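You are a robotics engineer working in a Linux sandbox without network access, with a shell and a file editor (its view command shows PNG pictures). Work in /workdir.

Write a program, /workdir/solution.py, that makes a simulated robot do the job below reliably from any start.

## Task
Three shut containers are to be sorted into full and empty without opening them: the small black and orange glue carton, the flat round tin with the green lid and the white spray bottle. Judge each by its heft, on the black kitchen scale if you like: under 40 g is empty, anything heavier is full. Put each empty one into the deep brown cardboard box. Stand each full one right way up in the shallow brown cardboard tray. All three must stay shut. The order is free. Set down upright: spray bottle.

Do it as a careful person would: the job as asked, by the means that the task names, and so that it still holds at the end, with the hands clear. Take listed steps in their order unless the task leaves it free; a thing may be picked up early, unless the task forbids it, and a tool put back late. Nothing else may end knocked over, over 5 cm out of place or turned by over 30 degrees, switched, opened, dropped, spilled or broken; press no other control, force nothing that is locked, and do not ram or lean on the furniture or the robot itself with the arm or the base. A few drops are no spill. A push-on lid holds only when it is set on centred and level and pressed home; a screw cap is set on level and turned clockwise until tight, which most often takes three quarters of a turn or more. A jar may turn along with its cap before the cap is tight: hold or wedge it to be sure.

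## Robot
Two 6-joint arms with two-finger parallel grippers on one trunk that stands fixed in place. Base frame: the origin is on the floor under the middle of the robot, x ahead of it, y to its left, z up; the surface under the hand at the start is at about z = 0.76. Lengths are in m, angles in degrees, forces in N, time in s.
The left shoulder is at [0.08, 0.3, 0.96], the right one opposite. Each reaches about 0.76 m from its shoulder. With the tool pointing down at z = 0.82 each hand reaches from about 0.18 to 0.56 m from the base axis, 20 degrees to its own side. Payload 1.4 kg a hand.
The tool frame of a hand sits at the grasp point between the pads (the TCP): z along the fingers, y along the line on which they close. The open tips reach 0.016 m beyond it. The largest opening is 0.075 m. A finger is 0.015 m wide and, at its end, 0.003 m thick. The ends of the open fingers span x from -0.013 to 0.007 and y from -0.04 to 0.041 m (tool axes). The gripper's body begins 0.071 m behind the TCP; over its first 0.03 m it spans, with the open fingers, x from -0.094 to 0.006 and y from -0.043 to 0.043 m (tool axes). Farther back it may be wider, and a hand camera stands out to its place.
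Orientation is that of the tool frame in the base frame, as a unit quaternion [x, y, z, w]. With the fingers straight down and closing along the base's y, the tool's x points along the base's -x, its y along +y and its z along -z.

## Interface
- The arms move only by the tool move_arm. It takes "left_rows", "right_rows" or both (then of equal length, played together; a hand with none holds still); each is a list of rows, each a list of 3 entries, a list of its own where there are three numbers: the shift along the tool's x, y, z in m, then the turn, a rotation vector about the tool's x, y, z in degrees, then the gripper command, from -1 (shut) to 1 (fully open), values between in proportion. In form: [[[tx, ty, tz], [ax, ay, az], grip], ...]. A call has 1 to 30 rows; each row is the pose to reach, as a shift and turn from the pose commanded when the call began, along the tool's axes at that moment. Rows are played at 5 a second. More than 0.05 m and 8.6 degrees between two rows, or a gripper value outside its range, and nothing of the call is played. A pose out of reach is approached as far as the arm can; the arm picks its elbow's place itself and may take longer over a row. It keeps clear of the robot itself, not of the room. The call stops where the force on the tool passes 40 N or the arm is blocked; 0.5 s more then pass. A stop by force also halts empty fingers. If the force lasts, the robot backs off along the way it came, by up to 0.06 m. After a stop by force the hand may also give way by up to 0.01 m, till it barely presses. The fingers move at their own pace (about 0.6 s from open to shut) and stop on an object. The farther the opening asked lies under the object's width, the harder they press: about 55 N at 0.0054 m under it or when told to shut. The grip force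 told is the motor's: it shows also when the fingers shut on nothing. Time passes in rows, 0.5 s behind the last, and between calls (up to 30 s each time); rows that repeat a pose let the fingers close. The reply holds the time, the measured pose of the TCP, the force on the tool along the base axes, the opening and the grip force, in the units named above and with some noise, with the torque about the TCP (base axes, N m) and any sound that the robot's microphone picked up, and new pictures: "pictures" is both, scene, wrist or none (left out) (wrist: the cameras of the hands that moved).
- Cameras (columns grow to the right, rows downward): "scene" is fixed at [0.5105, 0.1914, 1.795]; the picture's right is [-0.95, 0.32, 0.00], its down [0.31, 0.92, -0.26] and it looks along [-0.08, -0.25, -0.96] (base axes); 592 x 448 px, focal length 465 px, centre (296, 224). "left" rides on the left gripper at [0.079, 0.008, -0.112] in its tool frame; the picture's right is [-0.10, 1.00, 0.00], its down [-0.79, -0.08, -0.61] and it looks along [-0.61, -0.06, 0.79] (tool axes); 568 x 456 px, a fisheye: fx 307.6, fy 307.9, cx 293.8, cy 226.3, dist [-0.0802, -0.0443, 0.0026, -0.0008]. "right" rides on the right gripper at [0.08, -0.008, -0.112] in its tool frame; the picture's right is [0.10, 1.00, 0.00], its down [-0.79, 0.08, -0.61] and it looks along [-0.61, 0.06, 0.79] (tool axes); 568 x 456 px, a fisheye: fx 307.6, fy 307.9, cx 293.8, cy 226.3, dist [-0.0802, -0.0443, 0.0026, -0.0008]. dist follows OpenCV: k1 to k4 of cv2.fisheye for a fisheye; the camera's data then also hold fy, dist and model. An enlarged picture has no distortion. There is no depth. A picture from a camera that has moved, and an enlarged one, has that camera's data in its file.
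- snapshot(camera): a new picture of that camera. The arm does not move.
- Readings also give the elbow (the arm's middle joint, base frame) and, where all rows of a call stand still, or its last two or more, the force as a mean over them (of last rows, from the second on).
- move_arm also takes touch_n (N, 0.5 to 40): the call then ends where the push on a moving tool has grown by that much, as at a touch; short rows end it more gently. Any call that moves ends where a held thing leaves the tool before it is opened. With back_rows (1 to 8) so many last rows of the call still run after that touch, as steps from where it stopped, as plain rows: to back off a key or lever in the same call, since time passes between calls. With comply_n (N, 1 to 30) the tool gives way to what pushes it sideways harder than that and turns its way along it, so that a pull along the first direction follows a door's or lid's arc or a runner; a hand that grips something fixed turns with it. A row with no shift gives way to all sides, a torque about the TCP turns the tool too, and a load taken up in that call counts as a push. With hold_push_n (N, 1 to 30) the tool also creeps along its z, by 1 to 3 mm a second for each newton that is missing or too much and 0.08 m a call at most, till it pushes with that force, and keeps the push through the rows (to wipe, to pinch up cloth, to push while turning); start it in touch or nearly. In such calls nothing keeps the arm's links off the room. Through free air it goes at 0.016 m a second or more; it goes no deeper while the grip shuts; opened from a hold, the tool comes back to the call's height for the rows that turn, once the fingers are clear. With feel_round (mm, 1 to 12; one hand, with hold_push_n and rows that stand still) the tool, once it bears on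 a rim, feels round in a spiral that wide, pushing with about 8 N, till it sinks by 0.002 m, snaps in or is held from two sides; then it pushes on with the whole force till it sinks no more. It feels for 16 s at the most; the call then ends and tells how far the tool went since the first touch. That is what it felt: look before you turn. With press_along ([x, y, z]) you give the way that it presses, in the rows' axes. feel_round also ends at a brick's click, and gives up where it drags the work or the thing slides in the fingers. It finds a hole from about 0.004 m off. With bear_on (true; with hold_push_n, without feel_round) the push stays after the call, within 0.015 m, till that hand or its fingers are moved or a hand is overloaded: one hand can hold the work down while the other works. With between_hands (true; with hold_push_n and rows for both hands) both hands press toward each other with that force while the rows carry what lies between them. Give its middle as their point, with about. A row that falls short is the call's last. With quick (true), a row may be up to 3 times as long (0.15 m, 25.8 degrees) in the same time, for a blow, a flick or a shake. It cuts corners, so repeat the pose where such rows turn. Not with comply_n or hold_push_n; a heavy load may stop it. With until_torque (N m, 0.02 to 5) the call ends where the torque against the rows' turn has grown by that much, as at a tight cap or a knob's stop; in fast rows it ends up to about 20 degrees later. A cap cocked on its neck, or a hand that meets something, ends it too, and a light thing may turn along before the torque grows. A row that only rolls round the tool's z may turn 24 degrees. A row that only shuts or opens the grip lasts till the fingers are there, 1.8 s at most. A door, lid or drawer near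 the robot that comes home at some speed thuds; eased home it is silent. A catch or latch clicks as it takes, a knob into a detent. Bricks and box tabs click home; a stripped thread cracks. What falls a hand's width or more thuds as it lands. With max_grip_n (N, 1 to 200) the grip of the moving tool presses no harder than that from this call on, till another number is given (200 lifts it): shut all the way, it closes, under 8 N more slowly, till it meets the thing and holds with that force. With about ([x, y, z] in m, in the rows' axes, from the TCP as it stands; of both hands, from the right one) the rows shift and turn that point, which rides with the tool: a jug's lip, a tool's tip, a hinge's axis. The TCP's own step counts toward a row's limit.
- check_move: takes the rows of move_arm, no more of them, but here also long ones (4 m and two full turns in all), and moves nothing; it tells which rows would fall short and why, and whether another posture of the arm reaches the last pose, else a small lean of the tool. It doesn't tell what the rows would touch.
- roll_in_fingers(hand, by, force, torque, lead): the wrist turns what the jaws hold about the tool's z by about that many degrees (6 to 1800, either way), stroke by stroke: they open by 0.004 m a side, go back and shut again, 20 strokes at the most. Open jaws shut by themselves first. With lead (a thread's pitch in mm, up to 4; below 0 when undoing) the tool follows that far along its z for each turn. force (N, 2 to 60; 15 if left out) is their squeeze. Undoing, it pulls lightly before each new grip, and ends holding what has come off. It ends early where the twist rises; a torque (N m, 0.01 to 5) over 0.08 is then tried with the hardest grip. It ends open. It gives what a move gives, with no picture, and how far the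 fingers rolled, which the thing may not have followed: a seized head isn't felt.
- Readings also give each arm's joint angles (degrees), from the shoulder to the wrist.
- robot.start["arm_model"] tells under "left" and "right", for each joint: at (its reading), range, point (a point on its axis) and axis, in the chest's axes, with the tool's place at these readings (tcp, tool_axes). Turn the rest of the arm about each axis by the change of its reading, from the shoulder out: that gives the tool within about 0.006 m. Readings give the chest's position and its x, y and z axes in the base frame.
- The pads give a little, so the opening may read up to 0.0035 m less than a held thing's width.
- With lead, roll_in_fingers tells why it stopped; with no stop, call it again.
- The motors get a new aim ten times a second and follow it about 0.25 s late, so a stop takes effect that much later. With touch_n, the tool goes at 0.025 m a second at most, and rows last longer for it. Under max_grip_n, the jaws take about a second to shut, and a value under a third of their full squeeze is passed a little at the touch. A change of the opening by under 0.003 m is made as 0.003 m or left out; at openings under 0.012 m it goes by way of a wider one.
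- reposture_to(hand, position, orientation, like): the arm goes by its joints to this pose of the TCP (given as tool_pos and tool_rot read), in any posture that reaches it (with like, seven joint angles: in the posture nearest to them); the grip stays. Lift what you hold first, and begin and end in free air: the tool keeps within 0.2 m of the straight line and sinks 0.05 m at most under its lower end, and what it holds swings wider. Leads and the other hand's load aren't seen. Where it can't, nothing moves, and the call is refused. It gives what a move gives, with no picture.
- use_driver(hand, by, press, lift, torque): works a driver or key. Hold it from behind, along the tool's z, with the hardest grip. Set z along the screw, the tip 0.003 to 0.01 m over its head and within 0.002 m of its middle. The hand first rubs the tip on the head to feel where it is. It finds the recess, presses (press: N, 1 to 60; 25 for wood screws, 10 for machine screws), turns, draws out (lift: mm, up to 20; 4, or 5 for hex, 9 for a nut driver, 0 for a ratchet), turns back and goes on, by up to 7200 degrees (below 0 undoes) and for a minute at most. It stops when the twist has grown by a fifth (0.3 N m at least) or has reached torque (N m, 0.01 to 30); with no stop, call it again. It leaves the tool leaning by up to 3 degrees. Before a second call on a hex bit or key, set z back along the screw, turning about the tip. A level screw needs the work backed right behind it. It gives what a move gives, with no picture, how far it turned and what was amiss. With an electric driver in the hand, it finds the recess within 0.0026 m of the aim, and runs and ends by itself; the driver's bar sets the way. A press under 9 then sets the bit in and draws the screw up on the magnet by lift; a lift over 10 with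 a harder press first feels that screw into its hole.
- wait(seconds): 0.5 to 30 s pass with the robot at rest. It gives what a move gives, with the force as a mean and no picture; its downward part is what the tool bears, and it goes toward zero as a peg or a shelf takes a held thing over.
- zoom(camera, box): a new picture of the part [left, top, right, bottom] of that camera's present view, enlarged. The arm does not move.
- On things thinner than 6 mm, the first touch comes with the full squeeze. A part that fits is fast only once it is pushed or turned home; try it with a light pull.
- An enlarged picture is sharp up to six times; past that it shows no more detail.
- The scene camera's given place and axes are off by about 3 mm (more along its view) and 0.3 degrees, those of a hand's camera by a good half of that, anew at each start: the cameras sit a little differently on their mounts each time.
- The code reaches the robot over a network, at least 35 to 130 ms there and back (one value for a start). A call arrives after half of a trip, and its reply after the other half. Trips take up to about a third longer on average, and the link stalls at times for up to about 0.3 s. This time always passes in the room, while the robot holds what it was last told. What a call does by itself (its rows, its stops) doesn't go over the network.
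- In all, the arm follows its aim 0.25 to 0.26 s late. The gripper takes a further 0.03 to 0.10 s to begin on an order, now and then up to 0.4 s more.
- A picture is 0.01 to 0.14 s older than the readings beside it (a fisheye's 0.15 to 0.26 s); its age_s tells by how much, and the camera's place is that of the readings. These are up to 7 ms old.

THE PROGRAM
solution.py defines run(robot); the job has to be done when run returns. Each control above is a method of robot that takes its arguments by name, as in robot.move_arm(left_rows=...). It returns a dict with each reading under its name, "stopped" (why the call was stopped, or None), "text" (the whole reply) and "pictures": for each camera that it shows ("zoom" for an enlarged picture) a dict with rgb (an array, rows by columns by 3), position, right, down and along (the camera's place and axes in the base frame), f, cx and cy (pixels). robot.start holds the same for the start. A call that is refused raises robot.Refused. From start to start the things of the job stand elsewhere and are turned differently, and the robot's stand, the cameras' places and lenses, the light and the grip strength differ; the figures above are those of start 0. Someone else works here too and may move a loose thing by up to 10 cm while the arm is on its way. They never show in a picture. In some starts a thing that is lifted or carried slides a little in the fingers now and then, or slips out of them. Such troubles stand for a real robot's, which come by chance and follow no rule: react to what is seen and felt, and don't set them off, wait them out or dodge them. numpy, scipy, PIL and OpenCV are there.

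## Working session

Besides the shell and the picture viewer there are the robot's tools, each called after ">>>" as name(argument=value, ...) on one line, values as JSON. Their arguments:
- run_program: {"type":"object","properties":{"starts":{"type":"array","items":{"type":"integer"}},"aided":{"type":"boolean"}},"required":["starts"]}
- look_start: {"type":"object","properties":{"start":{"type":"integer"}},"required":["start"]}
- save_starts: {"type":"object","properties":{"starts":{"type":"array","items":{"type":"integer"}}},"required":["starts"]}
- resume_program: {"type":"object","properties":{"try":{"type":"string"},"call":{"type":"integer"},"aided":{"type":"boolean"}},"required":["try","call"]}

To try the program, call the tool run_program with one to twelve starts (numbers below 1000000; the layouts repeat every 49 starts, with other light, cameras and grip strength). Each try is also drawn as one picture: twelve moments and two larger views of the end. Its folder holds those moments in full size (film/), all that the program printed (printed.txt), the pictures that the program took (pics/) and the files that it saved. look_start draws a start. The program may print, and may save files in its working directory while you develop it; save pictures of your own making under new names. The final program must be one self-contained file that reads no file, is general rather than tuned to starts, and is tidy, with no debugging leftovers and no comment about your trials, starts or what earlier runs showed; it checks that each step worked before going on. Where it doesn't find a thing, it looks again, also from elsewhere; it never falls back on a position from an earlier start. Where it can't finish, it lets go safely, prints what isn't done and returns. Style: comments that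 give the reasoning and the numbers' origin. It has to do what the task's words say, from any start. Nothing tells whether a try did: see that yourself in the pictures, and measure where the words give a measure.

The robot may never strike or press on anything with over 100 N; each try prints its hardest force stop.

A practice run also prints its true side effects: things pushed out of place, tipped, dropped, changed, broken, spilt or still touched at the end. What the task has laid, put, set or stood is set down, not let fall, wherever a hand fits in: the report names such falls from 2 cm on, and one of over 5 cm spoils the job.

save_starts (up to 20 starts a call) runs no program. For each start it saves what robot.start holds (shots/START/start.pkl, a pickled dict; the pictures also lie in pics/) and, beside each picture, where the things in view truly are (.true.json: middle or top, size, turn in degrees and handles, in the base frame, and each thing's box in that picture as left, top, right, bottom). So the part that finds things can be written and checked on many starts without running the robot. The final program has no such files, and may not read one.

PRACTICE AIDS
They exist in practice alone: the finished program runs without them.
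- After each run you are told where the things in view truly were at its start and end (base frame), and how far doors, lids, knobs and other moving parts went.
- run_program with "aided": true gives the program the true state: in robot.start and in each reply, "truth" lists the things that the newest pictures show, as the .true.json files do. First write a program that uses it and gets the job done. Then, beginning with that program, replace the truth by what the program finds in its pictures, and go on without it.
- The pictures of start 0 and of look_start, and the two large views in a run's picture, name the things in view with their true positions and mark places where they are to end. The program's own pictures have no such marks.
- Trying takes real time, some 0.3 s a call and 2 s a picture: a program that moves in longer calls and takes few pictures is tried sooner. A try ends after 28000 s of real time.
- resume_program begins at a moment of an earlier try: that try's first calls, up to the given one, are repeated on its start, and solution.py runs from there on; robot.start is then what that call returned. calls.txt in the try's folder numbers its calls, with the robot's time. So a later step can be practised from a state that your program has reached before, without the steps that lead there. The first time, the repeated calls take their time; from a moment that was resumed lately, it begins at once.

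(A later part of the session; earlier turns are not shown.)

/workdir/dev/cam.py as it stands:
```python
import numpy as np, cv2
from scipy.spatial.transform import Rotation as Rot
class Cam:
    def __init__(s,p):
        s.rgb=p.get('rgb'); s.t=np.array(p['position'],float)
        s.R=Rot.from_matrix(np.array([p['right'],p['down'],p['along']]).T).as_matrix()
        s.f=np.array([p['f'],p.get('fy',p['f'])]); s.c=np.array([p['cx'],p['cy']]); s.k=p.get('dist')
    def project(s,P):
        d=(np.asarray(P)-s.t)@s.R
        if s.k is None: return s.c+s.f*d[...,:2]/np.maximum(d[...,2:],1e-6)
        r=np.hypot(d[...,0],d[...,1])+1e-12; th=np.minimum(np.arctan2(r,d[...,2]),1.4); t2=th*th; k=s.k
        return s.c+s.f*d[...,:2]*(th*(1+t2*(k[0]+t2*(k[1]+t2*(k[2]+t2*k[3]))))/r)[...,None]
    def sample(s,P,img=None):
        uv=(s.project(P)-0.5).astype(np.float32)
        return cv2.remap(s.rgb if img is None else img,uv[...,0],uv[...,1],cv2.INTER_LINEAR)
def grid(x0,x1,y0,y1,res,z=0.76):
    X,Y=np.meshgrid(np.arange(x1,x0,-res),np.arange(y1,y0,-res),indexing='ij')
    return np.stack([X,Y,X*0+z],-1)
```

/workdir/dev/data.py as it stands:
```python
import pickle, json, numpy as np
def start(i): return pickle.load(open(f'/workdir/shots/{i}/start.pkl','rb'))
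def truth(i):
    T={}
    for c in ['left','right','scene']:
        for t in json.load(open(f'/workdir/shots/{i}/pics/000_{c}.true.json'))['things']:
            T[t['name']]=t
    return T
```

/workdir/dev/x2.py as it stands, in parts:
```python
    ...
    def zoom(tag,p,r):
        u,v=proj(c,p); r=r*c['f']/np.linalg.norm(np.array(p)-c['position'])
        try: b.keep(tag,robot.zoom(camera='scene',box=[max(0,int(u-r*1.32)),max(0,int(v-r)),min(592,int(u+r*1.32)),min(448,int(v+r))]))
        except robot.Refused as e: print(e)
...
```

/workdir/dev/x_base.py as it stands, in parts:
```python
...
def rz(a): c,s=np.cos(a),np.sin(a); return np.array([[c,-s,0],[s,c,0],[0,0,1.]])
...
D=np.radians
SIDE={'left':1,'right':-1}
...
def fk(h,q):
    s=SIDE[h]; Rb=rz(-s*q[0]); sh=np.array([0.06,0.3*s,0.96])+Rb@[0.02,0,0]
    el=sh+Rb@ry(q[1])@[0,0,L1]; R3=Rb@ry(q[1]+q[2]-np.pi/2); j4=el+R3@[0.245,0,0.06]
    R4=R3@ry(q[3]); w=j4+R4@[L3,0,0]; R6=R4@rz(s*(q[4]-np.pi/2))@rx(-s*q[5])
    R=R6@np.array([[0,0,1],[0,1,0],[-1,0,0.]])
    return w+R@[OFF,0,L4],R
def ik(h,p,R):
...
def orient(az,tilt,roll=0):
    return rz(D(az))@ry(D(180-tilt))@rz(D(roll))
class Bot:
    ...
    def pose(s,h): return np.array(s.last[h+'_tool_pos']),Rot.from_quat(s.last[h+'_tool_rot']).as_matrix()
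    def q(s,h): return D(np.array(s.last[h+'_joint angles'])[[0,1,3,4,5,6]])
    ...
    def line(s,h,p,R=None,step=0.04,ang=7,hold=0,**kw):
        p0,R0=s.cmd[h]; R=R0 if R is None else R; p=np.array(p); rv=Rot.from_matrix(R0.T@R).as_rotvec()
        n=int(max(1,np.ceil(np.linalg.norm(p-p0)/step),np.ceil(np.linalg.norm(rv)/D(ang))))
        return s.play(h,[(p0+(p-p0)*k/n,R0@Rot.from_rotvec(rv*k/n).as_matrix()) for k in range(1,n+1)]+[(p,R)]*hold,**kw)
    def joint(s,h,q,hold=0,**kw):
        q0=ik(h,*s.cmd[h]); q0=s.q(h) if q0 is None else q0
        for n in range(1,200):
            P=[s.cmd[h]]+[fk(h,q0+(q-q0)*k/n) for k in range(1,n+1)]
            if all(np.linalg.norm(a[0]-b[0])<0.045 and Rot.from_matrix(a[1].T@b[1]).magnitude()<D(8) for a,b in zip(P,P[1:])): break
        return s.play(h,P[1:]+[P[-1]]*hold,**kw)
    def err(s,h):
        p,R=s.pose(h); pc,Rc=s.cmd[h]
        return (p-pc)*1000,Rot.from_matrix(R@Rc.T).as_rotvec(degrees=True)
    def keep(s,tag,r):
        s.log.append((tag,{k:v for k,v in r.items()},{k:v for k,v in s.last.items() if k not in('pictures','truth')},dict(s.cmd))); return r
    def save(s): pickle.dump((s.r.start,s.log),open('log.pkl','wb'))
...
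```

```bash
cd /workdir; cat dev/edge.py; cat dev/x3.py; cat dev/mont.py
```

```text
import numpy as np, cv2
from scipy.spatial.transform import Rotation as Rot
from cam import Cam
from x_base import rz,D
def feat(rgb,s=0.7):
    L=np.log(cv2.GaussianBlur(rgb.astype(np.float32),(0,0),s)+8)
    return np.dstack([L.mean(-1),2*(L[...,0]-L[...,1]),1.5*(L[...,1]-L[...,2])])
def poly(pts,step=0.008,close=True):
    pts=np.array(pts,float); P=[];T=[]
    for a,b in zip(pts,np.roll(pts,-1,0) if close else pts[1:]):
        l=np.linalg.norm(b-a); n=max(1,int(l/step))
        P.append(a+(b-a)*((np.arange(n)+.5)/n)[:,None]); T.append(np.tile((b-a)/l,(n,1)))
    return np.vstack(P),np.vstack(T)
def rect(a,b,z,x=0,y=0,**k): return poly([[x-a,y-b,z],[x+a,y-b,z],[x+a,y+b,z],[x-a,y+b,z]],**k)
def circ(r,z,n=32):
    a=np.arange(n)*2*np.pi/n; return np.stack([r*np.cos(a),r*np.sin(a),a*0+z],1),np.stack([-np.sin(a),np.cos(a),a*0],1)
def cat(*l): return np.vstack([x[0] for x in l]),np.vstack([x[1] for x in l])
def walls(a,b,h): return [((-a,-b,0),(a,-b+.003,h)),((-a,b-.003,0),(a,b,h)),((-a,-b,0),(-a+.003,b,h)),((a-.003,-b,0),(a,b,h))]
MODELS={'packing box':(cat(rect(.116,.061,.085),rect(.1145,.0595,.004),rect(.1175,.0625,0)),walls(.1175,.0625,.084)+[((-.117,-.062,0),(.117,.062,.003))]),
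 'box lid':(cat(rect(.1205,.0655,.025),rect(.119,.064,.004),rect(.122,.067,0)),walls(.122,.067,.024)+[((-.12,-.066,0),(.12,.066,.003))]),
 'glue box':(cat(rect(.059,.017,.026,.007),rect(.059,.017,0,.007)),[((-.052,-.017,0),(.066,.017,.026))]),
 'tin lid':(circ(.032,.017),[((-.025,-.025,0),(.025,.025,.016))]),
 'kitchen scale':(cat(poly([[-.065,-.11,.016],[.065,-.11,.016]],close=False),poly([[-.065,.11,.016],[.065,.11,.016]],close=False),poly([[-.085,-.09,.016],[-.085,.09,.016]],close=False),poly([[.085,-.09,.016],[.085,.09,.016]],close=False),rect(.03,.012,.018,0,-.086,step=.005)),[((-.08,-.1,0),(.08,.1,.014))]),
 'slotted base':(rect(.05,.025,.004),[]),
 'spray bottle':(None,[((-.05,-.028,0),(.055,.028,.15)),((-.055,-.015,0),(.045,.015,.27))])}
def world(T,ex=0.363,ez=0.757):
    P=[];Tn=[];S=[]
    for n,(e,sol) in MODELS.items():
        if n not in T: continue
        R=rz(D(T[n]['yaw'])); o=np.array([*T[n]['centre'][:2],0.76])
        if e is not None: P.append(e[0]@R.T+o); Tn.append(e[1]@R.T)
        S+=[(R,o,np.array(a),np.array(b)) for a,b in sol]
    x=T['tin lid']['centre'][0]-0.6+ex
    e=poly([[x,-0.7,ez],[x,0.7,ez]],close=False); P.append(e[0][:999*(ex>0)]); Tn.append(e[1][:999*(ex>0)])
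    return np.vstack(P),np.vstack(Tn),S
def hidden(P,eye,S):
    h=np.zeros(len(P),bool); d=eye-P; d=d/np.linalg.norm(d,axis=1)[:,None]; L=np.linalg.norm(eye-P,axis=1)
    for R,o,a,b in S:
        p=(P-o)@R; v=d@R+1e-12; t0=(a-p)/v; t1=(b-p)/v
        lo=np.minimum(t0,t1).max(1); hi=np.maximum(t0,t1).min(1)
        h|=(hi>np.maximum(lo,0)+0.002)&(lo<L)
    return h
def handmask(cam,p,R,gap):
    m=np.zeros(cam.rgb.shape[:2],np.uint8); g=gap/2
    parts=[[[x,s*y,z] for x,y,z in [(.009,g-.002,.019),(-.015,g-.002,.019),(.009,g+.005,.019),(-.015,g+.005,.019),(.011,g-.002,-.06),(.011,g+.032,-.05),(-.097,g-.002,-.045),(-.097,g+.03,-.045)]] for s in(1,-1)]
    parts.append([[x,y,z] for x in(.008,-.1) for y in(-.06,.06) for z in(-.052,-.11)])
    for V in parts:
        V=np.array(V); V=(V[:,None,None]+(V[None,:,None]-V[:,None,None])*np.linspace(0,1,5)[:,None]).reshape(-1,3)
        cv2.fillConvexPoly(m,cv2.convexHull(cam.project(V@R.T+p).astype(np.int32)),1)
    yy,xx=np.mgrid[:m.shape[0],:m.shape[1]]
    return (m==0)&(np.hypot(xx-cam.c[0],yy-cam.c[1])<280)
def samp(img,uv):
    sh=uv.shape[:-1]; u=(uv.reshape(-1,sh[-1],2)-0.5).astype(np.float32)
    return cv2.remap(img,u[...,0],u[...,1],cv2.INTER_LINEAR).reshape(sh+img.shape[2:])
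def warp(P,x,tcp):
    return (P-tcp-x[3:])@Rot.from_rotvec(x[:3]).as_matrix()+tcp
def register(cam,tcp,Rt,gap,W,x0=np.zeros(6),span=7):
    P,Tn,S=W; F=feat(cam.rgb); ok=handmask(cam,tcp,Rt,gap).astype(np.float32)
    v=~hidden(P,cam.t,S); P,Tn=P[v],Tn[v]
    v=samp(ok,cam.project(warp(P,x0,tcp))[None])[0]>0.5; v&=np.linalg.norm(P-cam.t,axis=1)<0.55; P,Tn=P[v],Tn[v]
    if len(P)<20: return x0,0,0,P
    def un(x):
        u=cam.project(warp(P,x,tcp)); t=cam.project(warp(P+Tn*1e-3,x,tcp))-u; t/=np.linalg.norm(t,axis=1)[:,None]+1e-9
        return u,np.stack([-t[:,1],t[:,0]],1),t
    gx=cv2.Sobel(F,-1,1,0)/8; gy=cv2.Sobel(F,-1,0,1)/8
    u,n,t=un(x0); ang=np.round(np.arctan2(n[:,1],n[:,0])/np.pi*8).astype(int)%8
    E=[]
    for k in range(8):
        c,s=np.cos(k*np.pi/8),np.sin(k*np.pi/8)
        e=np.linalg.norm(gx*c+gy*s,axis=-1)-np.linalg.norm(-gx*s+gy*c,axis=-1); e=np.clip(e/0.08,0,1)*ok
        e=cv2.dilate(e,np.ones((3,3))); E.append(cv2.GaussianBlur(e,(0,0),2)-cv2.GaussianBlur(e,(0,0),10))
    E=np.array(E); g=np.arange(-span,span+.1,1.0); G=D(np.stack(np.meshgrid(g,g,g),-1).reshape(-1,3))+x0[:3]
    Q=np.einsum('nj,gjk->gnk',P-tcp-x0[3:],Rot.from_rotvec(G).as_matrix())+tcp; U=cam.project(Q).astype(int)
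    sc=E[ang[None],np.clip(U[...,1],0,455),np.clip(U[...,0],0,567)].mean(1)
    x=np.r_[G[sc.argmax()],x0[3:]]; sig=np.r_[[D(4)]*3,[0.005]*3]
    for L in [10,8,6,4,3,3,2,2]:
        u,n,t=un(x); o=np.arange(-L-1,L+1.01,0.5)
        pr=sum(samp(F,u[:,None]+n[:,None]*o[:,None]+t[:,None]*k) for k in(-2,0,2))/3
        e=np.linalg.norm(pr[:,4:]-pr[:,:-4],axis=-1)/2; o=o[2:-2]
        k=(e*np.exp(-(o/L)**2)).argmax(1); r=o[k]; w=np.clip(e[np.arange(len(e)),k]/0.05,0,1)*(samp(ok,u[None])[0]>.5)
        J=np.stack([((cam.project(warp(P,x+d,tcp))-u)*n).sum(1)/1e-4 for d in np.eye(6)*1e-4],1)
        dx=np.zeros(6)
        for it in range(4):
            ww=w/(1+((r-J@dx)/(L/3+.3))**2)/4; H=J.T@(J*ww[:,None])+np.diag(sig**-2)
            dx=np.linalg.solve(H,J.T@(ww*r)-x/sig**2)
        x=x+dx
    register.H=H-np.diag(sig**-2); register.g=H@x
    return x,(w*(abs(r)<1.6)).mean(),np.sqrt(np.diag(np.linalg.inv(H))),P
def run(robot):
    b=Bot(robot)
    T={t['name']:t for t in robot.start['truth']}
    for h,s in SIDE.items():
        p,R=b.cmd[h]
        if p[2]<0.95: b.line(h,p+[-0.03,0,0.07])
        b.joint(h,D([-55,-20,60,70,90,0]),hold=2)
    h='left'; B=np.array(T['spray bottle']['centre'])
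    for az,d,z,tilt in [(-5,0.2,1.04,62),(-5,0.17,1.05,75),(-68,0.2,1.04,62)]:
        p=B-rz(D(az))@[d,0,0]; p[2]=z; R=orient(az,tilt,0); q=ik(h,p,R)
        if q is None: print('noik'); continue
        b.keep('w',b.joint(h,q,hold=3,pictures='wrist'))
        b.keep('z',robot.zoom(camera=h,box=[190,0,400,260]))
        b.line(h,p-rz(D(az))@[0.05,0,0])
    b.save()
import sys, cv2, numpy as np
def mont(files,out,cols=3,scale=1.0,labels=None):
    ims=[cv2.imread(f) if isinstance(f,str) else f for f in files]
    h=max(i.shape[0] for i in ims); w=max(i.shape[1] for i in ims)
    rows=(len(ims)+cols-1)//cols
    M=np.zeros((rows*h,cols*w,3),np.uint8)
    for k,i in enumerate(ims):
        i=i.copy()
        if labels: cv2.putText(i,str(labels[k]),(4,16),0,0.55,(0,255,255),2)
        M[k//cols*h:k//cols*h+i.shape[0],k%cols*w:k%cols*w+i.shape[1]]=i
    if scale!=1: M=cv2.resize(M,None,fx=scale,fy=scale,interpolation=cv2.INTER_AREA if scale<1 else cv2.INTER_CUBIC)
    cv2.imwrite(out,M)
if __name__=='__main__':
    mont(sys.argv[4:],sys.argv[1],int(sys.argv[2]),float(sys.argv[3]),[f.split('/')[-1][:-4] for f in sys.argv[4:]])
```

```bash
cd /workdir; python3 dev/mont.py dev/m.png 3 0.9 shots/0/pics/000_scene.png shots/4/pics/000_scene.png shots/12/pics/000_scene.png shots/29/pics/000_scene.png shots/26/pics/000_scene.png shots/8/pics/000_scene.png; python3 - <<'E'
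import sys; sys.path.insert(0,'dev')
from data import *
import json
print(json.dumps(truth(0))[:3500])
E
```

```text
{"glue box": {"name": "glue box", "centre": [0.405, -0.13, 0.773], "size": [0.132, 0.04, 0.026], "yaw": 92.0, "tilt": 0, "foot_top_z": [0.76, 0.786], "box": [279, 170, 314, 229]}, "packing box": {"name": "packing box", "centre": [0.53, -0.27, 0.802], "size": [0.235, 0.125, 0.085], "yaw": 90.0, "tilt": 0, "foot_top_z": [0.76, 0.845], "box": [183, 100, 269, 216]}, "needle tin": {"name": "needle tin", "centre": [0.6, -0.1, 0.768], "size": [0.058, 0.058, 0.015], "yaw": 90.0, "tilt": 0, "foot_top_z": [0.76, 0.775]}, "carton lid": {"name": "carton lid", "top": [0.587, 0.18, 0.764], "size": [0.238, 0.128], "yaw": -89.0}, "spray bottle": {"name": "spray bottle", "centre": [0.623, 0.0, 0.895], "size": [0.111, 0.058, 0.27], "yaw": 180.0, "tilt": 0, "foot_top_z": [0.76, 1.03], "box": [166, 250, 248, 298]}, "glue box flap": {"name": "glue box flap", "centre": [0.407, -0.18, 0.777], "handles": [[0.407, -0.177, 0.787]], "moves": "turns", "axis": [-1.0, -0.03, 0.0], "pivot": [0.407, -0.182, 0.761], "now": 90.0, "shut_open": [90.0, 0.0]}, "box lid": {"name": "box lid", "centre": [0.587, 0.18, 0.772], "size": [0.244, 0.134, 0.025], "yaw": -89.0, "tilt": 0, "foot_top_z": [0.76, 0.785], "box": [215, 292, 311, 428]}, "kitchen scale": {"name": "kitchen scale", "centre": [0.53, -0.52, 0.769], "size": [0.17, 0.22, 0.018], "yaw": -90.0, "tilt": 0, "foot_top_z": [0.76, 0.778], "box": [150, 35, 233, 113]}, "kitchen scale tare button": {"name": "kitchen scale tare button", "centre": [0.444, -0.575, 0.779], "handles": [[0.444, -0.575, 0.781]], "moves": "slides", "axis": [0.0, 0.0, -1.0], "now": -0.0, "shut_open": [0.0, 0.002], "box": [223, 41, 230, 48]}, "tin lid": {"name": "tin lid",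 "centre": [0.6, -0.1, 0.774], "size": [0.066, 0.066, 0.01], "yaw": 90.0, "tilt": 0, "foot_top_z": [0.769, 0.779], "box": [205, 223, 234, 251]}, "mixing cup": {"name": "mixing cup", "centre": [0.7, 0.25, 0.781], "size": [0.044, 0.043, 0.042], "yaw": 90.0, "tilt": 0, "foot_top_z": [0.76, 0.802], "box": [208, 399, 229, 423]}, "slotted base": {"name": "slotted base", "centre": [0.72, -0.36, 0.763], "size": [0.1, 0.05, 0.006], "yaw": 94.0, "tilt": 0, "foot_top_z": [0.76, 0.765], "box": [126, 132, 159, 176]}, "glue cap": {"name": "glue cap", "centre": [0.77, 0.306, 0.771], "size": [0.014, 0.014, 0.016], "yaw": -144.0, "tilt": 83, "foot_top_z": [0.763, 0.779]}, "spray bottle trigger": {"name": "spray bottle trigger", "centre": [0.659, 0.0, 0.985], "handles": [[0.666, 0.0, 0.98]], "moves": "turns", "axis": [0.0, 1.0, 0.0], "pivot": [0.655, 0.0, 1.008], "now": -0.0, "shut_open": [0.0, 20.0]}, "napkin holder": {"name": "napkin holder", "centre": [0.765, 0.125, 0.797], "size": [0.1, 0.05, 0.075], "yaw": 88.0, "tilt": 0, "foot_top_z": [0.76, 0.834], "box": [151, 332, 193, 389]}}
```

View /workdir/dev/m.png

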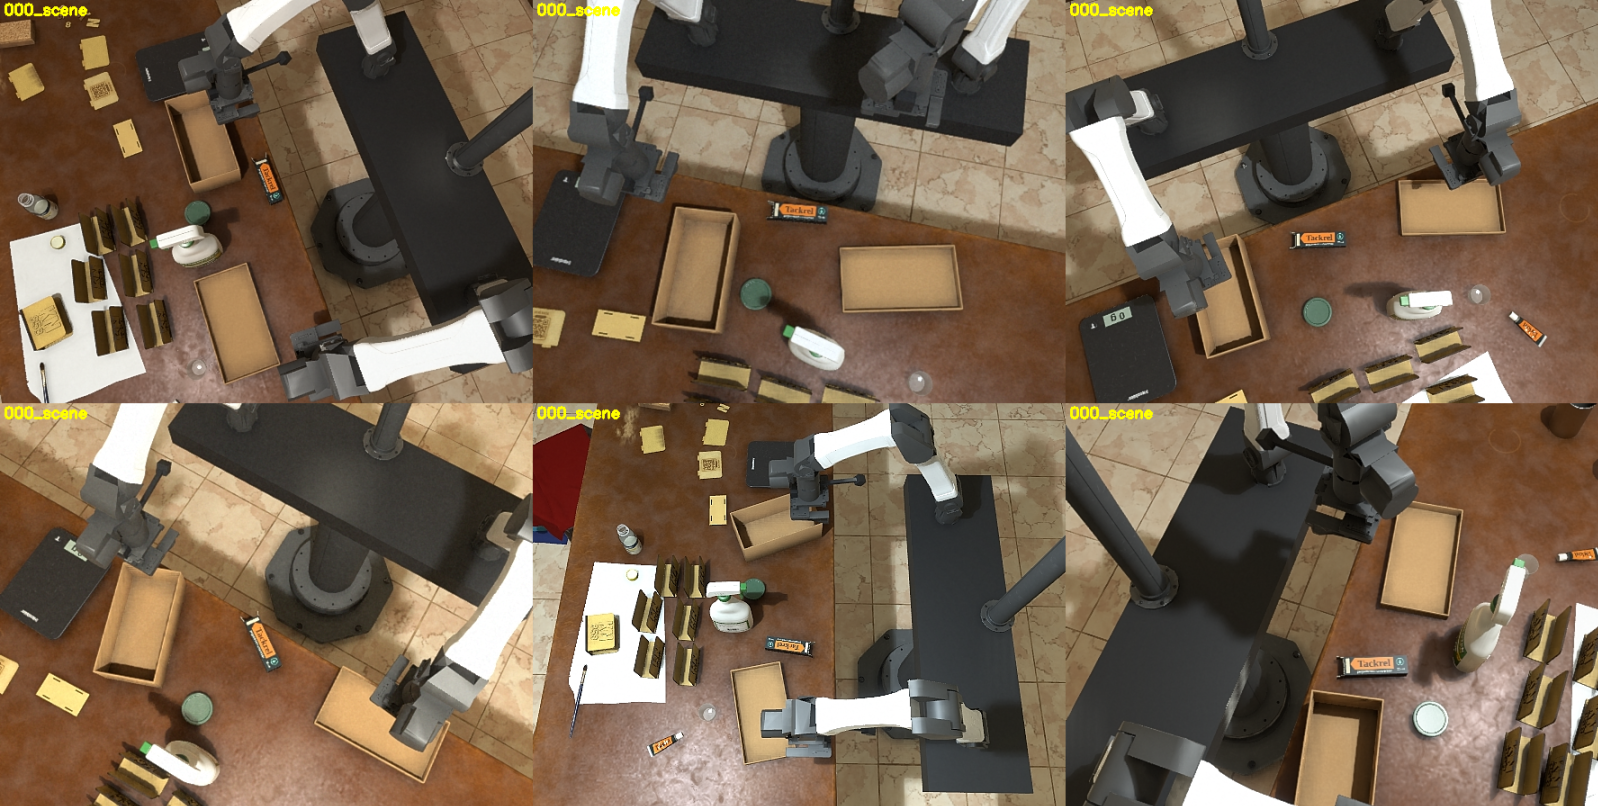

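```bash
cd /workdir; cat > dev/x4.py <<'E'
import time
def settle(b,h,p,R,n=2,**kw):
    qd=ik(h,p,R); qc=qd.copy()
    b.line(h,p,R,hold=2,**kw)
    for i in range(n):
        qc=qc+(qd-b.q(h)); b.line(h,*fk(h,qc),hold=2,**kw)
def tr(r): return {t['name']:t for t in r['truth']}
def show(b,h,tag):
    l=b.last; print(tag,'t',l['time_s'],'gap',l[h+'_finger_gap'],'gf',l[h+'_gripper_force'],'F',l.get(h+'_mean force'),'err',b.err(h)[0].round(1),l['stopped'])
def things(b,names):
    r=b.r.snapshot(camera='scene'); T=tr(r)
    for n in names:
        if n in T: print('   ',n,T[n]['centre'],T[n]['yaw'],T[n]['tilt'])
def best(h,p,azs,tilts):
    for t in tilts:
        for az in azs:
            R=orient(az,t)
            if ik(h,p,R) is not None and ik(h,p+[0,0,.1],R) is not None: return R,az,t
def heft(b,h,n=2):
    p,R=b.cmd[h]; out=[]
    for i in range(n):
        for s in (1,-1):
            b.line(h,p+[0,0,s*0.025],step=0.0125); b.line(h,p,step=0.0125,hold=2); b.last=b.r.wait(seconds=2); out.append(b.last[h+'_mean force']+list(b.err(h)[0].round(1)))
    print(np.array(out))
def run(robot):
    b=Bot(robot); T=tr(robot.start)
    for h,s in SIDE.items():
        p,R=b.cmd[h]
        if p[2]<0.95: b.line(h,p+[-0.03,0,0.07])
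        b.joint(h,D([-55,-20,60,70,90,0]),hold=2)
    T.update(tr(robot.snapshot(camera='scene')))
    h='right'; c=T['glue box']; p=np.array(c['centre'])+rz(D(c['yaw']))@[.007,0,0]; p[2]=0.784
    R,az,t=best(h,p,[c['yaw'],c['yaw']+180],[0,15,30]); print('carton',az,t)
    b.joint(h,ik(h,p+[0,0,.1],R),hold=2); b.line(h,p+[0,0,.07]); heft(b,h)
    settle(b,h,p+[0,0,0.03],R); show(b,h,'above'); b.keep('w',robot.snapshot(camera=h))
    settle(b,h,p,R); show(b,h,'down')
    b.grip[h]=-1; b.keep('w',b.line(h,b.cmd[h][0],hold=8,max_grip_n=8,pictures='wrist')); show(b,h,'grip'); print(b.last['text'][:900])
    b.line(h,p+[0,0,.07],R,hold=2); show(b,h,'lift'); things(b,['glue box']); heft(b,h)
    b.line(h,p+[0,0,.1],R)
    s=np.array(T['kitchen scale']['centre'])+[0.0,0,0]; s[2]=0.802
    R2,az,t=best(h,s,[az-60,az-90,az],[t])
    b.joint(h,ik(h,p+[0,0,.16],R) if ik(h,p+[0,0,.16],R) is not None else ik(h,p+[0,0,.1],R)); b.joint(h,ik(h,s+[0,0,.1],R2),hold=2)
    settle(b,h,s+[0,0,.02],R2); show(b,h,'over scale'); things(b,['glue box'])
    b.line(h,b.cmd[h][0]-[0,0,.035],step=0.005,touch_n=3); show(b,h,'touch'); print(b.pose(h)[0]); things(b,['glue box'])
    b.last=robot.move_arm(right_rows=[[[0,0,0],[0,0,0],-1]]*3); show(b,h,'after'); print(b.pose(h)[0])
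    b.cmd[h]=b.pose(h); b.grip[h]=1; b.line(h,b.cmd[h][0],hold=4); b.line(h,b.cmd[h][0]+[0,0,.08],hold=2); things(b,['glue box'])
    b.joint(h,ik(h,s+[-.22,0,.14],orient(-20,10)),hold=2); b.keep('w',robot.snapshot(camera=h))
    b.joint(h,D([-55,-20,60,70,90,0]),hold=2)
    r=robot.snapshot(camera='scene'); cam=Cam(r['pictures']['scene']); u=cam.project(s+[-.086,0,-.024]); b.keep('z',robot.zoom(camera='scene',box=[int(u[0]-45),int(u[1]-35),int(u[0]+45),int(u[1]+35)]))
    h='left'; c=T['spray bottle']; p=np.array(c['centre'])+rz(D(c['yaw']))@[.003,0,0]; p[2]=1.008
    R,az,t=best(h,p,[c['yaw'],c['yaw']+180],[60,75,90]); print('bottle',az,t)
    b.joint(h,ik(h,p-R[:,2]*.1,R),hold=2); b.keep('w',robot.snapshot(camera=h)); settle(b,h,p,R); b.keep('w',robot.snapshot(camera=h))
    b.grip[h]=-1; b.keep('w',b.line(h,b.cmd[h][0],hold=8,max_grip_n=200,pictures='wrist')); show(b,h,'grip'); things(b,['spray bottle'])
    b.line(h,p+[0,0,.06],R,step=.015,hold=3,pictures='wrist'); show(b,h,'lift'); things(b,['spray bottle']); heft(b,h,1)
    b.line(h,p+[-0.1,.1,.06],R,step=.03,hold=3); things(b,['spray bottle']); b.line(h,p+[0,0,.06],R,step=.03,hold=3); things(b,['spray bottle'])
    b.line(h,p+[0,0,-.02],R,step=.005,touch_n=8); show(b,h,'touch'); things(b,['spray bottle'])
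    b.cmd[h]=b.pose(h); b.grip[h]=1; b.line(h,b.cmd[h][0],hold=5); show(b,h,'open'); b.line(h,b.cmd[h][0]-R[:,2]*.1,hold=2); things(b,['spray bottle'])
    b.save()
E
cat dev/x_base.py dev/cam.py dev/x4.py > solution.py; python3 - <<'E'
import sys; sys.path.insert(0,'dev')
from data import *
for i in range(49):
    T=truth(i); print(i,*[(np.round(T[n]['centre'][:2],2).tolist(),int(T[n]['yaw'])) if n in T else None for n in ['glue box','tin lid','spray bottle','packing box','box lid']],T.get('kitchen scale',{}).get('centre'))
E
```

```text
0 ([0.4, -0.13], 92) ([0.6, -0.1], 90) ([0.62, 0.0], 180) ([0.53, -0.27], 90) ([0.59, 0.18], -89) [0.53, -0.52, 0.769]
1 ([0.43, 0.08], -32) ([0.55, -0.05], 90) ([0.61, 0.06], -87) ([0.43, -0.23], 27) ([0.46, 0.32], 137) [0.48, -0.47, 0.769]
2 ([0.41, 0.06], -84) ([0.6, -0.1], 90) ([0.62, 0.0], 180) ([0.54, -0.28], -141) ([0.55, 0.19], 99) [0.53, -0.52, 0.769]
3 ([0.43, -0.01], -3) ([0.55, -0.1], 90) ([0.64, 0.0], 92) ([0.44, -0.29], 93) ([0.41, 0.2], 57) [0.48, -0.52, 0.769]
4 ([0.41, -0.0], 97) ([0.6, -0.05], 90) ([0.68, 0.09], 78) ([0.58, -0.17], 6) ([0.5, 0.24], 104) [0.53, -0.47, 0.769]
5 ([0.4, 0.01], -69) ([0.6, -0.05], 90) ([0.67, 0.05], -162) ([0.48, -0.24], -4) ([0.51, 0.3], 49) [0.53, -0.47, 0.769]
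6 ([0.36, -0.05], -29) ([0.5, -0.05], 90) ([0.58, 0.07], -13) ([0.46, -0.22], -22) ([0.38, 0.25], -98) [0.43, -0.47, 0.769]
7 ([0.38, 0.04], -94) ([0.55, 0.0], 90) ([0.6, 0.09], -5) ([0.42, -0.17], -22) ([0.52, 0.35], 96) [0.48, -0.42, 0.769]
8 ([0.37, 0.01], 21) ([0.5, -0.05], 90) ([0.54, 0.11], -91) ([0.37, -0.19], 101) ([0.4, 0.26], 97) [0.43, -0.47, 0.769]
9 ([0.45, -0.01], 9) ([0.6, 0.0], 90) ([0.49, 0.13], 22) ([0.58, -0.14], -3) ([0.52, 0.3], 159) [0.53, -0.42, 0.769]
10 ([0.44, -0.03], -87) ([0.6, -0.1], 90) ([0.69, -0.12], 82) ([0.52, -0.25], -1) ([0.49, 0.31], 95) [0.53, -0.52, 0.769]
11 ([0.45, 0.11], 107) ([0.55, 0.0], 90) ([0.6, 0.11], -127) ([0.44, -0.16], -8) ([0.45, 0.32], 87) [0.48, -0.42, 0.769]
12 ([0.45, -0.04], 70) ([0.6, -0.1], 90) ([0.67, 0.1], 72) ([0.49, -0.27], 176) ([0.49, 0.28], -110) [0.53, -0.52, 0.769]
13 ([0.47, 0.0], 84) ([0.55, -0.05], 90) ([0.57, 0.08], -50) ([0.48, -0.24], -56) ([0.45, 0.32], -45) [0.48, -0.47, 0.769]
14 ([0.55, 0.04], 98) ([0.65, -0.05], 90) ([0.68, 0.09], -149) ([0.52, -0.26], -166) None [0.58, -0.47, 0.769]
15 ([0.36, 0.03], 145) ([0.5, -0.05], 90) ([0.52, 0.05], 180) ([0.37, -0.21], -25) ([0.42, 0.28], -28) [0.43, -0.47, 0.769]
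16 ([0.45, 0.0], -180) ([0.55, -0.05], 90) ([0.44, 0.13], 45) ([0.39, -0.21], -84) ([0.46, 0.34], -64) [0.48, -0.47, 0.769]
17 ([0.37, -0.07], -2) ([0.55, -0.05], 90) ([0.62, 0.07], -177) ([0.48, -0.24], 100) ([0.47, 0.24], -31) [0.48, -0.47, 0.769]
18 ([0.37, -0.04], -39) ([0.55, -0.1], 90) ([0.59, 0.03], 171) ([0.42, -0.25], 166) ([0.47, 0.25], 126) [0.48, -0.52, 0.769]
19 ([0.42, 0.03], -156) ([0.55, -0.05], 90) ([0.59, 0.06], -163) ([0.51, -0.24], -66) ([0.51, 0.27], -112) [0.48, -0.47, 0.769]
20 ([0.39, 0.12], -118) ([0.5, 0.0], 90) ([0.56, 0.13], 111) ([0.41, -0.18], -20) ([0.4, 0.33], -28) [0.43, -0.42, 0.769]
21 ([0.38, -0.05], 52) ([0.55, -0.1], 90) ([0.6, 0.12], -142) ([0.43, -0.29], 77) ([0.41, 0.21], 84) [0.48, -0.52, 0.769]
22 ([0.35, 0.06], 84) ([0.55, 0.0], 90) ([0.58, 0.1], 1) ([0.45, -0.22], -5) ([0.49, 0.4], -78) [0.48, -0.42, 0.769]
23 ([0.41, -0.05], -16) ([0.55, -0.05], 90) ([0.57, 0.05], 180) ([0.45, -0.26], 4) ([0.43, 0.23], 94) [0.48, -0.47, 0.769]
24 ([0.46, 0.0], 171) ([0.6, -0.05], 90) ([0.6, 0.19], 88) ([0.54, -0.26], -172) ([0.45, 0.34], -108) [0.53, -0.47, 0.769]
25 ([0.4, -0.2], 161) ([0.5, -0.1], 90) ([0.39, 0.02], -104) ([0.45, -0.32], -178) ([0.43, 0.26], -113) [0.43, -0.52, 0.769]
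26 ([0.49, 0.07], -8) ([0.6, -0.1], 90) ([0.65, -0.0], 2) ([0.54, -0.29], -158) ([0.56, 0.24], -78) [0.53, -0.52, 0.769]
27 ([0.44, -0.02], 47) ([0.55, -0.05], 90) ([0.62, 0.16], -73) ([0.44, -0.19], 4) ([0.42, 0.23], 51) [0.48, -0.47, 0.769]
28 ([0.41, -0.07], 6) ([0.55, -0.1], 90) ([0.61, 0.12], -68) ([0.41, -0.25], 0) ([0.4, 0.15], -96) [0.48, -0.52, 0.769]
29 ([0.46, -0.01], 56) ([0.65, -0.05], 90) ([0.74, 0.0], 90) ([0.56, -0.24], 21) ([0.48, 0.29], -88) [0.58, -0.47, 0.769]
30 ([0.43, 0.02], 53) ([0.55, -0.05], 90) ([0.62, 0.09], -94) ([0.45, -0.24], 146) ([0.42, 0.3], 27) [0.48, -0.47, 0.769]
31 ([0.46, -0.01], -172) ([0.6, -0.1], 90) ([0.62, 0.0], 180) ([0.44, -0.22], -93) ([0.51, 0.24], 153) [0.53, -0.52, 0.769]
32 ([0.46, 0.11], 0) ([0.6, 0.0], 90) ([0.66, 0.12], -72) ([0.51, -0.18], -1) ([0.52, 0.34], -69) [0.53, -0.42, 0.769]
33 ([0.45, -0.03], 44) ([0.6, -0.05], 90) ([0.66, 0.12], -80) ([0.47, -0.22], 143) ([0.48, 0.29], -170) [0.53, -0.47, 0.769]
34 ([0.37, -0.04], 96) ([0.55, -0.05], 90) ([0.62, 0.05], -170) ([0.54, -0.24], 103) ([0.46, 0.33], 21) [0.48, -0.47, 0.769]
35 ([0.36, -0.02], 69) ([0.55, -0.1], 90) ([0.51, 0.02], 45) ([0.38, -0.24], -88) ([0.46, 0.25], 63) [0.48, -0.52, 0.769]
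36 ([0.38, 0.06], -153) ([0.55, -0.05], 90) ([0.63, 0.06], 177) ([0.46, -0.25], -39) ([0.43, 0.27], -128) [0.48, -0.47, 0.769]
37 ([0.52, -0.01], 83) ([0.6, -0.05], 90) ([0.67, 0.09], -85) ([0.5, -0.27], 11) ([0.44, 0.3], -106) [0.53, -0.47, 0.769]
38 ([0.38, -0.0], -144) ([0.55, -0.1], 90) ([0.61, 0.02], 48) ([0.53, -0.22], -178) ([0.48, 0.25], 105) [0.48, -0.52, 0.769]
39 ([0.36, -0.02], 69) ([0.55, -0.05], 90) ([0.62, 0.05], 27) ([0.47, -0.28], -13) ([0.44, 0.26], 29) [0.48, -0.47, 0.769]
40 ([0.45, -0.09], -22) ([0.6, -0.1], 90) ([0.53, 0.01], -169) ([0.49, -0.26], -8) ([0.52, 0.19], 98) [0.53, -0.52, 0.769]
41 ([0.4, 0.01], 106) ([0.55, -0.1], 90) ([0.58, 0.11], -117) ([0.39, -0.23], 77) ([0.42, 0.28], 97) [0.48, -0.52, 0.769]
42 ([0.37, -0.03], -153) ([0.55, -0.05], 90) ([0.5, 0.07], 73) ([0.48, -0.24], 139) ([0.44, 0.29], 118) [0.48, -0.47, 0.769]
43 ([0.36, -0.15], 103) ([0.55, -0.1], 90) ([0.55, 0.04], 5) ([0.48, -0.27], 90) ([0.44, 0.24], 17) [0.48, -0.52, 0.769]
44 ([0.35, -0.01], -131) ([0.5, -0.05], 90) ([0.54, 0.07], -174) ([0.44, -0.21], 176) ([0.44, 0.29], 78) [0.43, -0.47, 0.769]
45 ([0.38, -0.01], 166) ([0.55, -0.1], 90) ([0.6, 0.02], -151) ([0.51, -0.31], 165) ([0.41, 0.18], 70) [0.48, -0.52, 0.769]
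46 ([0.45, 0.04], 2) ([0.55, -0.05], 90) ([0.62, 0.09], -68) ([0.43, -0.28], -163) None [0.48, -0.47, 0.769]
47 ([0.39, 0.02], -133) ([0.55, -0.05], 90) ([0.61, 0.08], -106) ([0.46, -0.21], -161) ([0.49, 0.34], -84) [0.48, -0.47, 0.769]
48 ([0.38, -0.07], -56) ([0.5, -0.1], 90) ([0.56, 0.04], -128) ([0.46, -0.3], -18) ([0.41, 0.28], -176) [0.43, -0.52, 0.769]
```

>>> run_program(starts=[6], aided=true)

```text
start 6: the program ran to its end; ended at 125 s after 84 calls; force stops 0; side effects: carton lid was pushed out of place; picture: runs/010_start6/film.png
truly, at the start (base frame, m): glue box middle [0.364, -0.051, 0.773], turned -29.0 degrees; packing box middle [0.459, -0.215, 0.802], turned -22.0 degrees; needle tin middle [0.5, -0.05, 0.768], turned 90.0 degrees; carton lid top [0.384, 0.254, 0.764], turned -98.0 degrees; spray bottle middle [0.576, 0.067, 0.895], turned -13.0 degrees; box lid middle [0.384, 0.254, 0.772], turned -98.0 degrees; kitchen scale middle [0.43, -0.47, 0.769], turned -90.0 degrees; mixing cup middle [0.6, 0.3, 0.781], turned 90.0 degrees; slotted base middle [0.62, -0.31, 0.763], turned 94.0 degrees; kitchen scale tare button middle [0.344, -0.525, 0.779], slid to -0.0 (shut 0.0, open 0.002); spray bottle trigger middle [0.54, 0.075, 0.985], turned to -0.0 degrees (shut 0.0, open 20.0); tin lid middle [0.5, -0.05, 0.774], turned 90.0 degrees; glue cap middle [0.67, 0.356, 0.771], turned -144.0 degrees; glue box flap middle [0.32, -0.027, 0.777], turned to 90.0 degrees (shut 90.0, open 0.0); napkin holder middle [0.665, 0.175, 0.797], turned 88.0 degrees; glue tube middle [0.707, 0.375, 0.766], turned -144.0 degrees
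truly, at the end (base frame, m): glue box middle [0.43, -0.464, 0.791], turned -89.0 degrees; packing box middle [0.456, -0.23, 0.802], turned -18.0 degrees; needle tin middle [0.5, -0.05, 0.768], turned 90.0 degrees; carton lid top [0.334, 0.277, 0.764], turned -116.0 degrees; spray bottle middle [0.526, 0.083, 0.895], turned -12.0 degrees; spray bottle trigger middle [0.49, 0.091, 0.985], turned to -0.0 degrees (shut 0.0, open 20.0); tin lid middle [0.5, -0.05, 0.774], turned 90.0 degrees; napkin holder middle [0.665, 0.175, 0.797], turned 88.0 degrees; napkin holder middle [0.678, 0.05, 0.797], turned 86.0 degrees; mixing cup middle [0.6, 0.3, 0.781], turned 90.0 degrees; napkin holder middle [0.665, -0.075, 0.797], turned 93.0 degrees; box lid middle [0.334, 0.277, 0.772], turned -116.0 degrees; napkin holder middle [0.765, 0.157, 0.798], turned 86.0 degrees; napkin holder middle [0.785, 0.029, 0.798], turned 84.0 degrees; napkin holder middle [0.742, -0.077, 0.797], turned 89.0 degrees; glue cap middle [0.67, 0.356, 0.771], turned -144.0 degrees
truly, parts that move: kitchen scale tare button slides from 0 (shut) to 2 (open) mm: -0 at the start, -0 to -0 on the way, -0 at the end; spray bottle trigger turns from 0 (shut) to 20 (open) degrees: -0 at the start, -0 to -0 on the way, -0 at the end; glue box flap turns from 90 (shut) to 0 (open) degrees: 90 at the start, 90 to 90 on the way, 90 at the end
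ch as was asked; the commanded pose now lies on the row's line, as far along as the tool got
touch t 81.2 gap 0.0334 gf 8.6 F None err [ 1.3 -2.7 24.6] stopped in row 5 (right hand): the force on the tool changed by as much as was asked; the commanded pose now lies on the row's line, as far along as the tool got
[ 0.4307 -0.4704  0.8076]
    glue box [0.431, -0.464, 0.8] -89.0 2
after t 82.4 gap 0.0334 gf 7.7 F [0.82, -0.51, -0.2] err [ 1.4 -2.6 24.6] None
[ 0.4308 -0.4703  0.8076]
    glue box [0.43, -0.464, 0.791] -89.0 0
bottle -13.0 60
grip t 102.8 gap 0.0242 gf 50.1 F [-2.81, 0.75, 1.23] err [-2.1 -6.2 10.2] None
    spray bottle [0.579, 0.067, 0.896] -10.0 2
lift t 105.0 gap 0.0239 gf 49.7 F [-7.62, 4.96, -10.84] err [-15.8   6.4 -48.6] None
    spray bottle [0.546, 0.083, 0.9] -11.0 9
[[  5.65  -2.41  -2.36 -14.6    4.9  -48.5 ]
 [ -5.42   3.29  -9.61 -15.6    5.6  -48.7 ]]
    spray bottle [0.438, 0.175, 0.901] -11.0 11
    spray bottle [0.543, 0.081, 0.9] -12.0 9
STOP stopped in row 3 (left hand): the force on the tool changed by as much as was asked; the commanded pose now lies on the row's line, as far along as the tool got time_s: 120.7
left_tool_pos: [0.5626, 0.0701, 1.017]
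left_tool_rot: [0.117, 0.892, -0.041, 0.435]
left_contact_force: [-1.2, 1.2, -3.0]
left_torque: [-0.09, -0.3, -0.03]
left_finger_gap: 0.0239
left_gripper_force: 50.0
left_joint angles: [27.5, 27.7, 0.0, 74.4, 27.0, 101.5, 7.1]
left_elbow: [0.1871, 0.2342, 1.194]
right_tool_pos: [0.203, -0.5063, 1.3114]
right_tool_rot: [0.374, 0.727, -0.266, 0.511]
right_contact_force: [0.3, 0.7, -0.2]
right_torque: [-0.01, 0.02, 0.02]
right_finger_gap: 0.0747
right_gripper_force: 0.1
right_joint angles: [-55.8, -20.3, 0.0, 60.2, 69.8, 89.1, -0.6]
right_elbow: [0.0201, -0.2409, 1.2078]
left joints allow a turn about the tool's z of: [120.0, -110.0]
chest position: [0.0001, 0.0, 0.96]
chest axes: [[1.0, 0.0, 0.0], [0.0, 1.0, 0.0], [0.0, 0.0, 1.0]]
stopped in row 3 (left hand): the force on the tool changed by as much as was asked; the commanded pose now lies on the row's line, as far along as the tool got
touch t 120.7 gap 0.0239 gf 50.0 F None err [-16.3   3.8  29. ] stopped in row 3 (left hand): the force on the tool changed by as much as was asked; the commanded pose now lies on the row's line, as far along as the tool got
    spray bottle [0.546, 0.079, 0.9] -12.0 9
open t 122.9 gap 0.0745 gf 0.1 F [0.73, -0.31, -0.31] err [0.1 0.1 0.1] None
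    spray bottle [0.526, 0.084, 0.895] -12.0 0
```

```bash
cd /workdir; grep -v -E '^(left|right|chest)' runs/010_start6/printed.txt | head -60; ls runs/010_start6/pics; cat runs/010_start6/calls.txt | cut -c1-150 | sed -n 18,50p
```

```text
carton -29.0 0
[[ 0.01 -0.32  1.41  1.2   0.5   5.1 ]
 [ 0.31 -0.15 -2.2  -3.2  -2.1  -7.9 ]
 [-0.02 -0.16  1.5   1.9   1.    5.7 ]
 [ 0.28 -0.1  -2.01 -2.8  -1.9  -7.6 ]]
above t 39.1 gap 0.075 gf 0.0 F [-3.74, -2.44, 0.95] err [2.2 1.6 4.8] None
down t 42.7 gap 0.075 gf 0.1 F [-3.56, -0.68, 4.37] err [ 5.   4.3 10.2] None
grip t 47.8 gap 0.0338 gf 4.8 F [-2.2, -0.85, 1.85] err [3.  2.3 5. ] None
time_s: 47.8
lift t 49.4 gap 0.0338 gf 4.6 F [-0.6, -1.14, -2.3] err [-2.7 -1.2 -5.6] None
    glue box [0.364, -0.054, 0.843] -29.0 0
[[ 0.22 -0.2   1.43  1.4   1.4   5.9 ]
 [ 0.76 -0.01 -2.   -3.   -1.3  -8.  ]
 [-0.55 -0.63  0.84  0.9   1.    3.4 ]
 [ 0.4   0.   -2.18 -2.3  -1.4  -7.  ]]
over scale t 79.5 gap 0.0334 gf 7.5 F [-3.3, 1.68, 0.64] err [ 0.5 -1.2  3.2] None
    glue box [0.43, -0.463, 0.814] -89.0 2
STOP stopped in row 5 (right hand): the force on the tool changed by as much as was asked; the commanded pose now lies on the row's line, as far along as the tool got time_s: 81.2
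stopped in row 5 (right hand): the force on the tool changed by as much as was asked; the commanded pose now lies on the row's line, as far along as the tool got
touch t 81.2 gap 0.0334 gf 8.6 F None err [ 1.3 -2.7 24.6] stopped in row 5 (right hand): the force on the tool changed by as much as was asked; the commanded pose now lies on the row's line, as far along as the tool got
[ 0.4307 -0.4704  0.8076]
    glue box [0.431, -0.464, 0.8] -89.0 2
after t 82.4 gap 0.0334 gf 7.7 F [0.82, -0.51, -0.2] err [ 1.4 -2.6 24.6] None
[ 0.4308 -0.4703  0.8076]
    glue box [0.43, -0.464, 0.791] -89.0 0
bottle -13.0 60
grip t 102.8 gap 0.0242 gf 50.1 F [-2.81, 0.75, 1.23] err [-2.1 -6.2 10.2] None
    spray bottle [0.579, 0.067, 0.896] -10.0 2
lift t 105.0 gap 0.0239 gf 49.7 F [-7.62, 4.96, -10.84] err [-15.8   6.4 -48.6] None
    spray bottle [0.546, 0.083, 0.9] -11.0 9
[[  5.65  -2.41  -2.36 -14.6    4.9  -48.5 ]
 [ -5.42   3.29  -9.61 -15.6    5.6  -48.7 ]]
    spray bottle [0.438, 0.175, 0.901] -11.0 11
    spray bottle [0.543, 0.081, 0.9] -12.0 9
STOP stopped in row 3 (left hand): the force on the tool changed by as much as was asked; the commanded pose now lies on the row's line, as far along as the tool got time_s: 120.7
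stopped in row 3 (left hand): the force on the tool changed by as much as was asked; the commanded pose now lies on the row's line, as far along as the tool got
touch t 120.7 gap 0.0239 gf 50.0 F None err [-16.3   3.8  29. ] stopped in row 3 (left hand): the force on the tool changed by as much as was asked; the commanded pose now lies on the row's line, as far along as the tool got
    spray bottle [0.546, 0.079, 0.9] -12.0 9
open t 122.9 gap 0.0745 gf 0.1 F [0.73, -0.31, -0.31] err [0.1 0.1 0.1] None
    spray bottle [0.526, 0.084, 0.895] -12.0 0
000_left.json
000_left.png
000_right.json
000_right.png
000_scene.json
000_scene.png
006_scene.json
006_scene.png
029_right.json
029_right.png
034_right.json
034_right.png
037_scene.json
037_scene.png
061_scene.json
061_scene.png
063_scene.json
063_scene.png
067_scene.json
067_scene.png
069_right.json
069_right.png
072_scene.json
072_scene.png
073_zoom.json
073_zoom.png
075_left.json
075_left.png
080_left.json
080_left.png
081_left.json
081_left.png
083_scene.json
083_scene.png
084_left.json
084_left.png
085_scene.json
085_scene.png
095_scene.json
095_scene.png
097_scene.json
097_scene.png
099_scene.json
099_scene.png
102_scene.json
102_scene.png
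18 32.9 s move_arm
19 35.4 s wait
20 36.8 s move_arm
21 37.9 s move_arm
22 39.1 s move_arm
23 39.2 s snapshot
24 40.3 s move_arm
25 41.5 s move_arm
26 42.7 s move_arm
27 47.8 s move_arm
28 49.4 s move_arm
29 49.5 s snapshot
30 50.6 s move_arm
31 52.2 s move_arm
32 54.8 s wait
33 55.9 s move_arm
34 57.5 s move_arm
35 60.0 s wait
36 61.2 s move_arm
37 63.3 s move_arm
38 65.8 s wait
39 67.0 s move_arm
40 68.6 s move_arm
41 71.1 s wait
42 71.9 s move_arm
43 72.9 s move_arm
44 75.8 s move_arm
45 77.2 s move_arm
46 78.4 s move_arm
47 79.5 s move_arm
48 79.6 s snapshot
49 81.2 s move_arm
50 81.3 s snapshot
```

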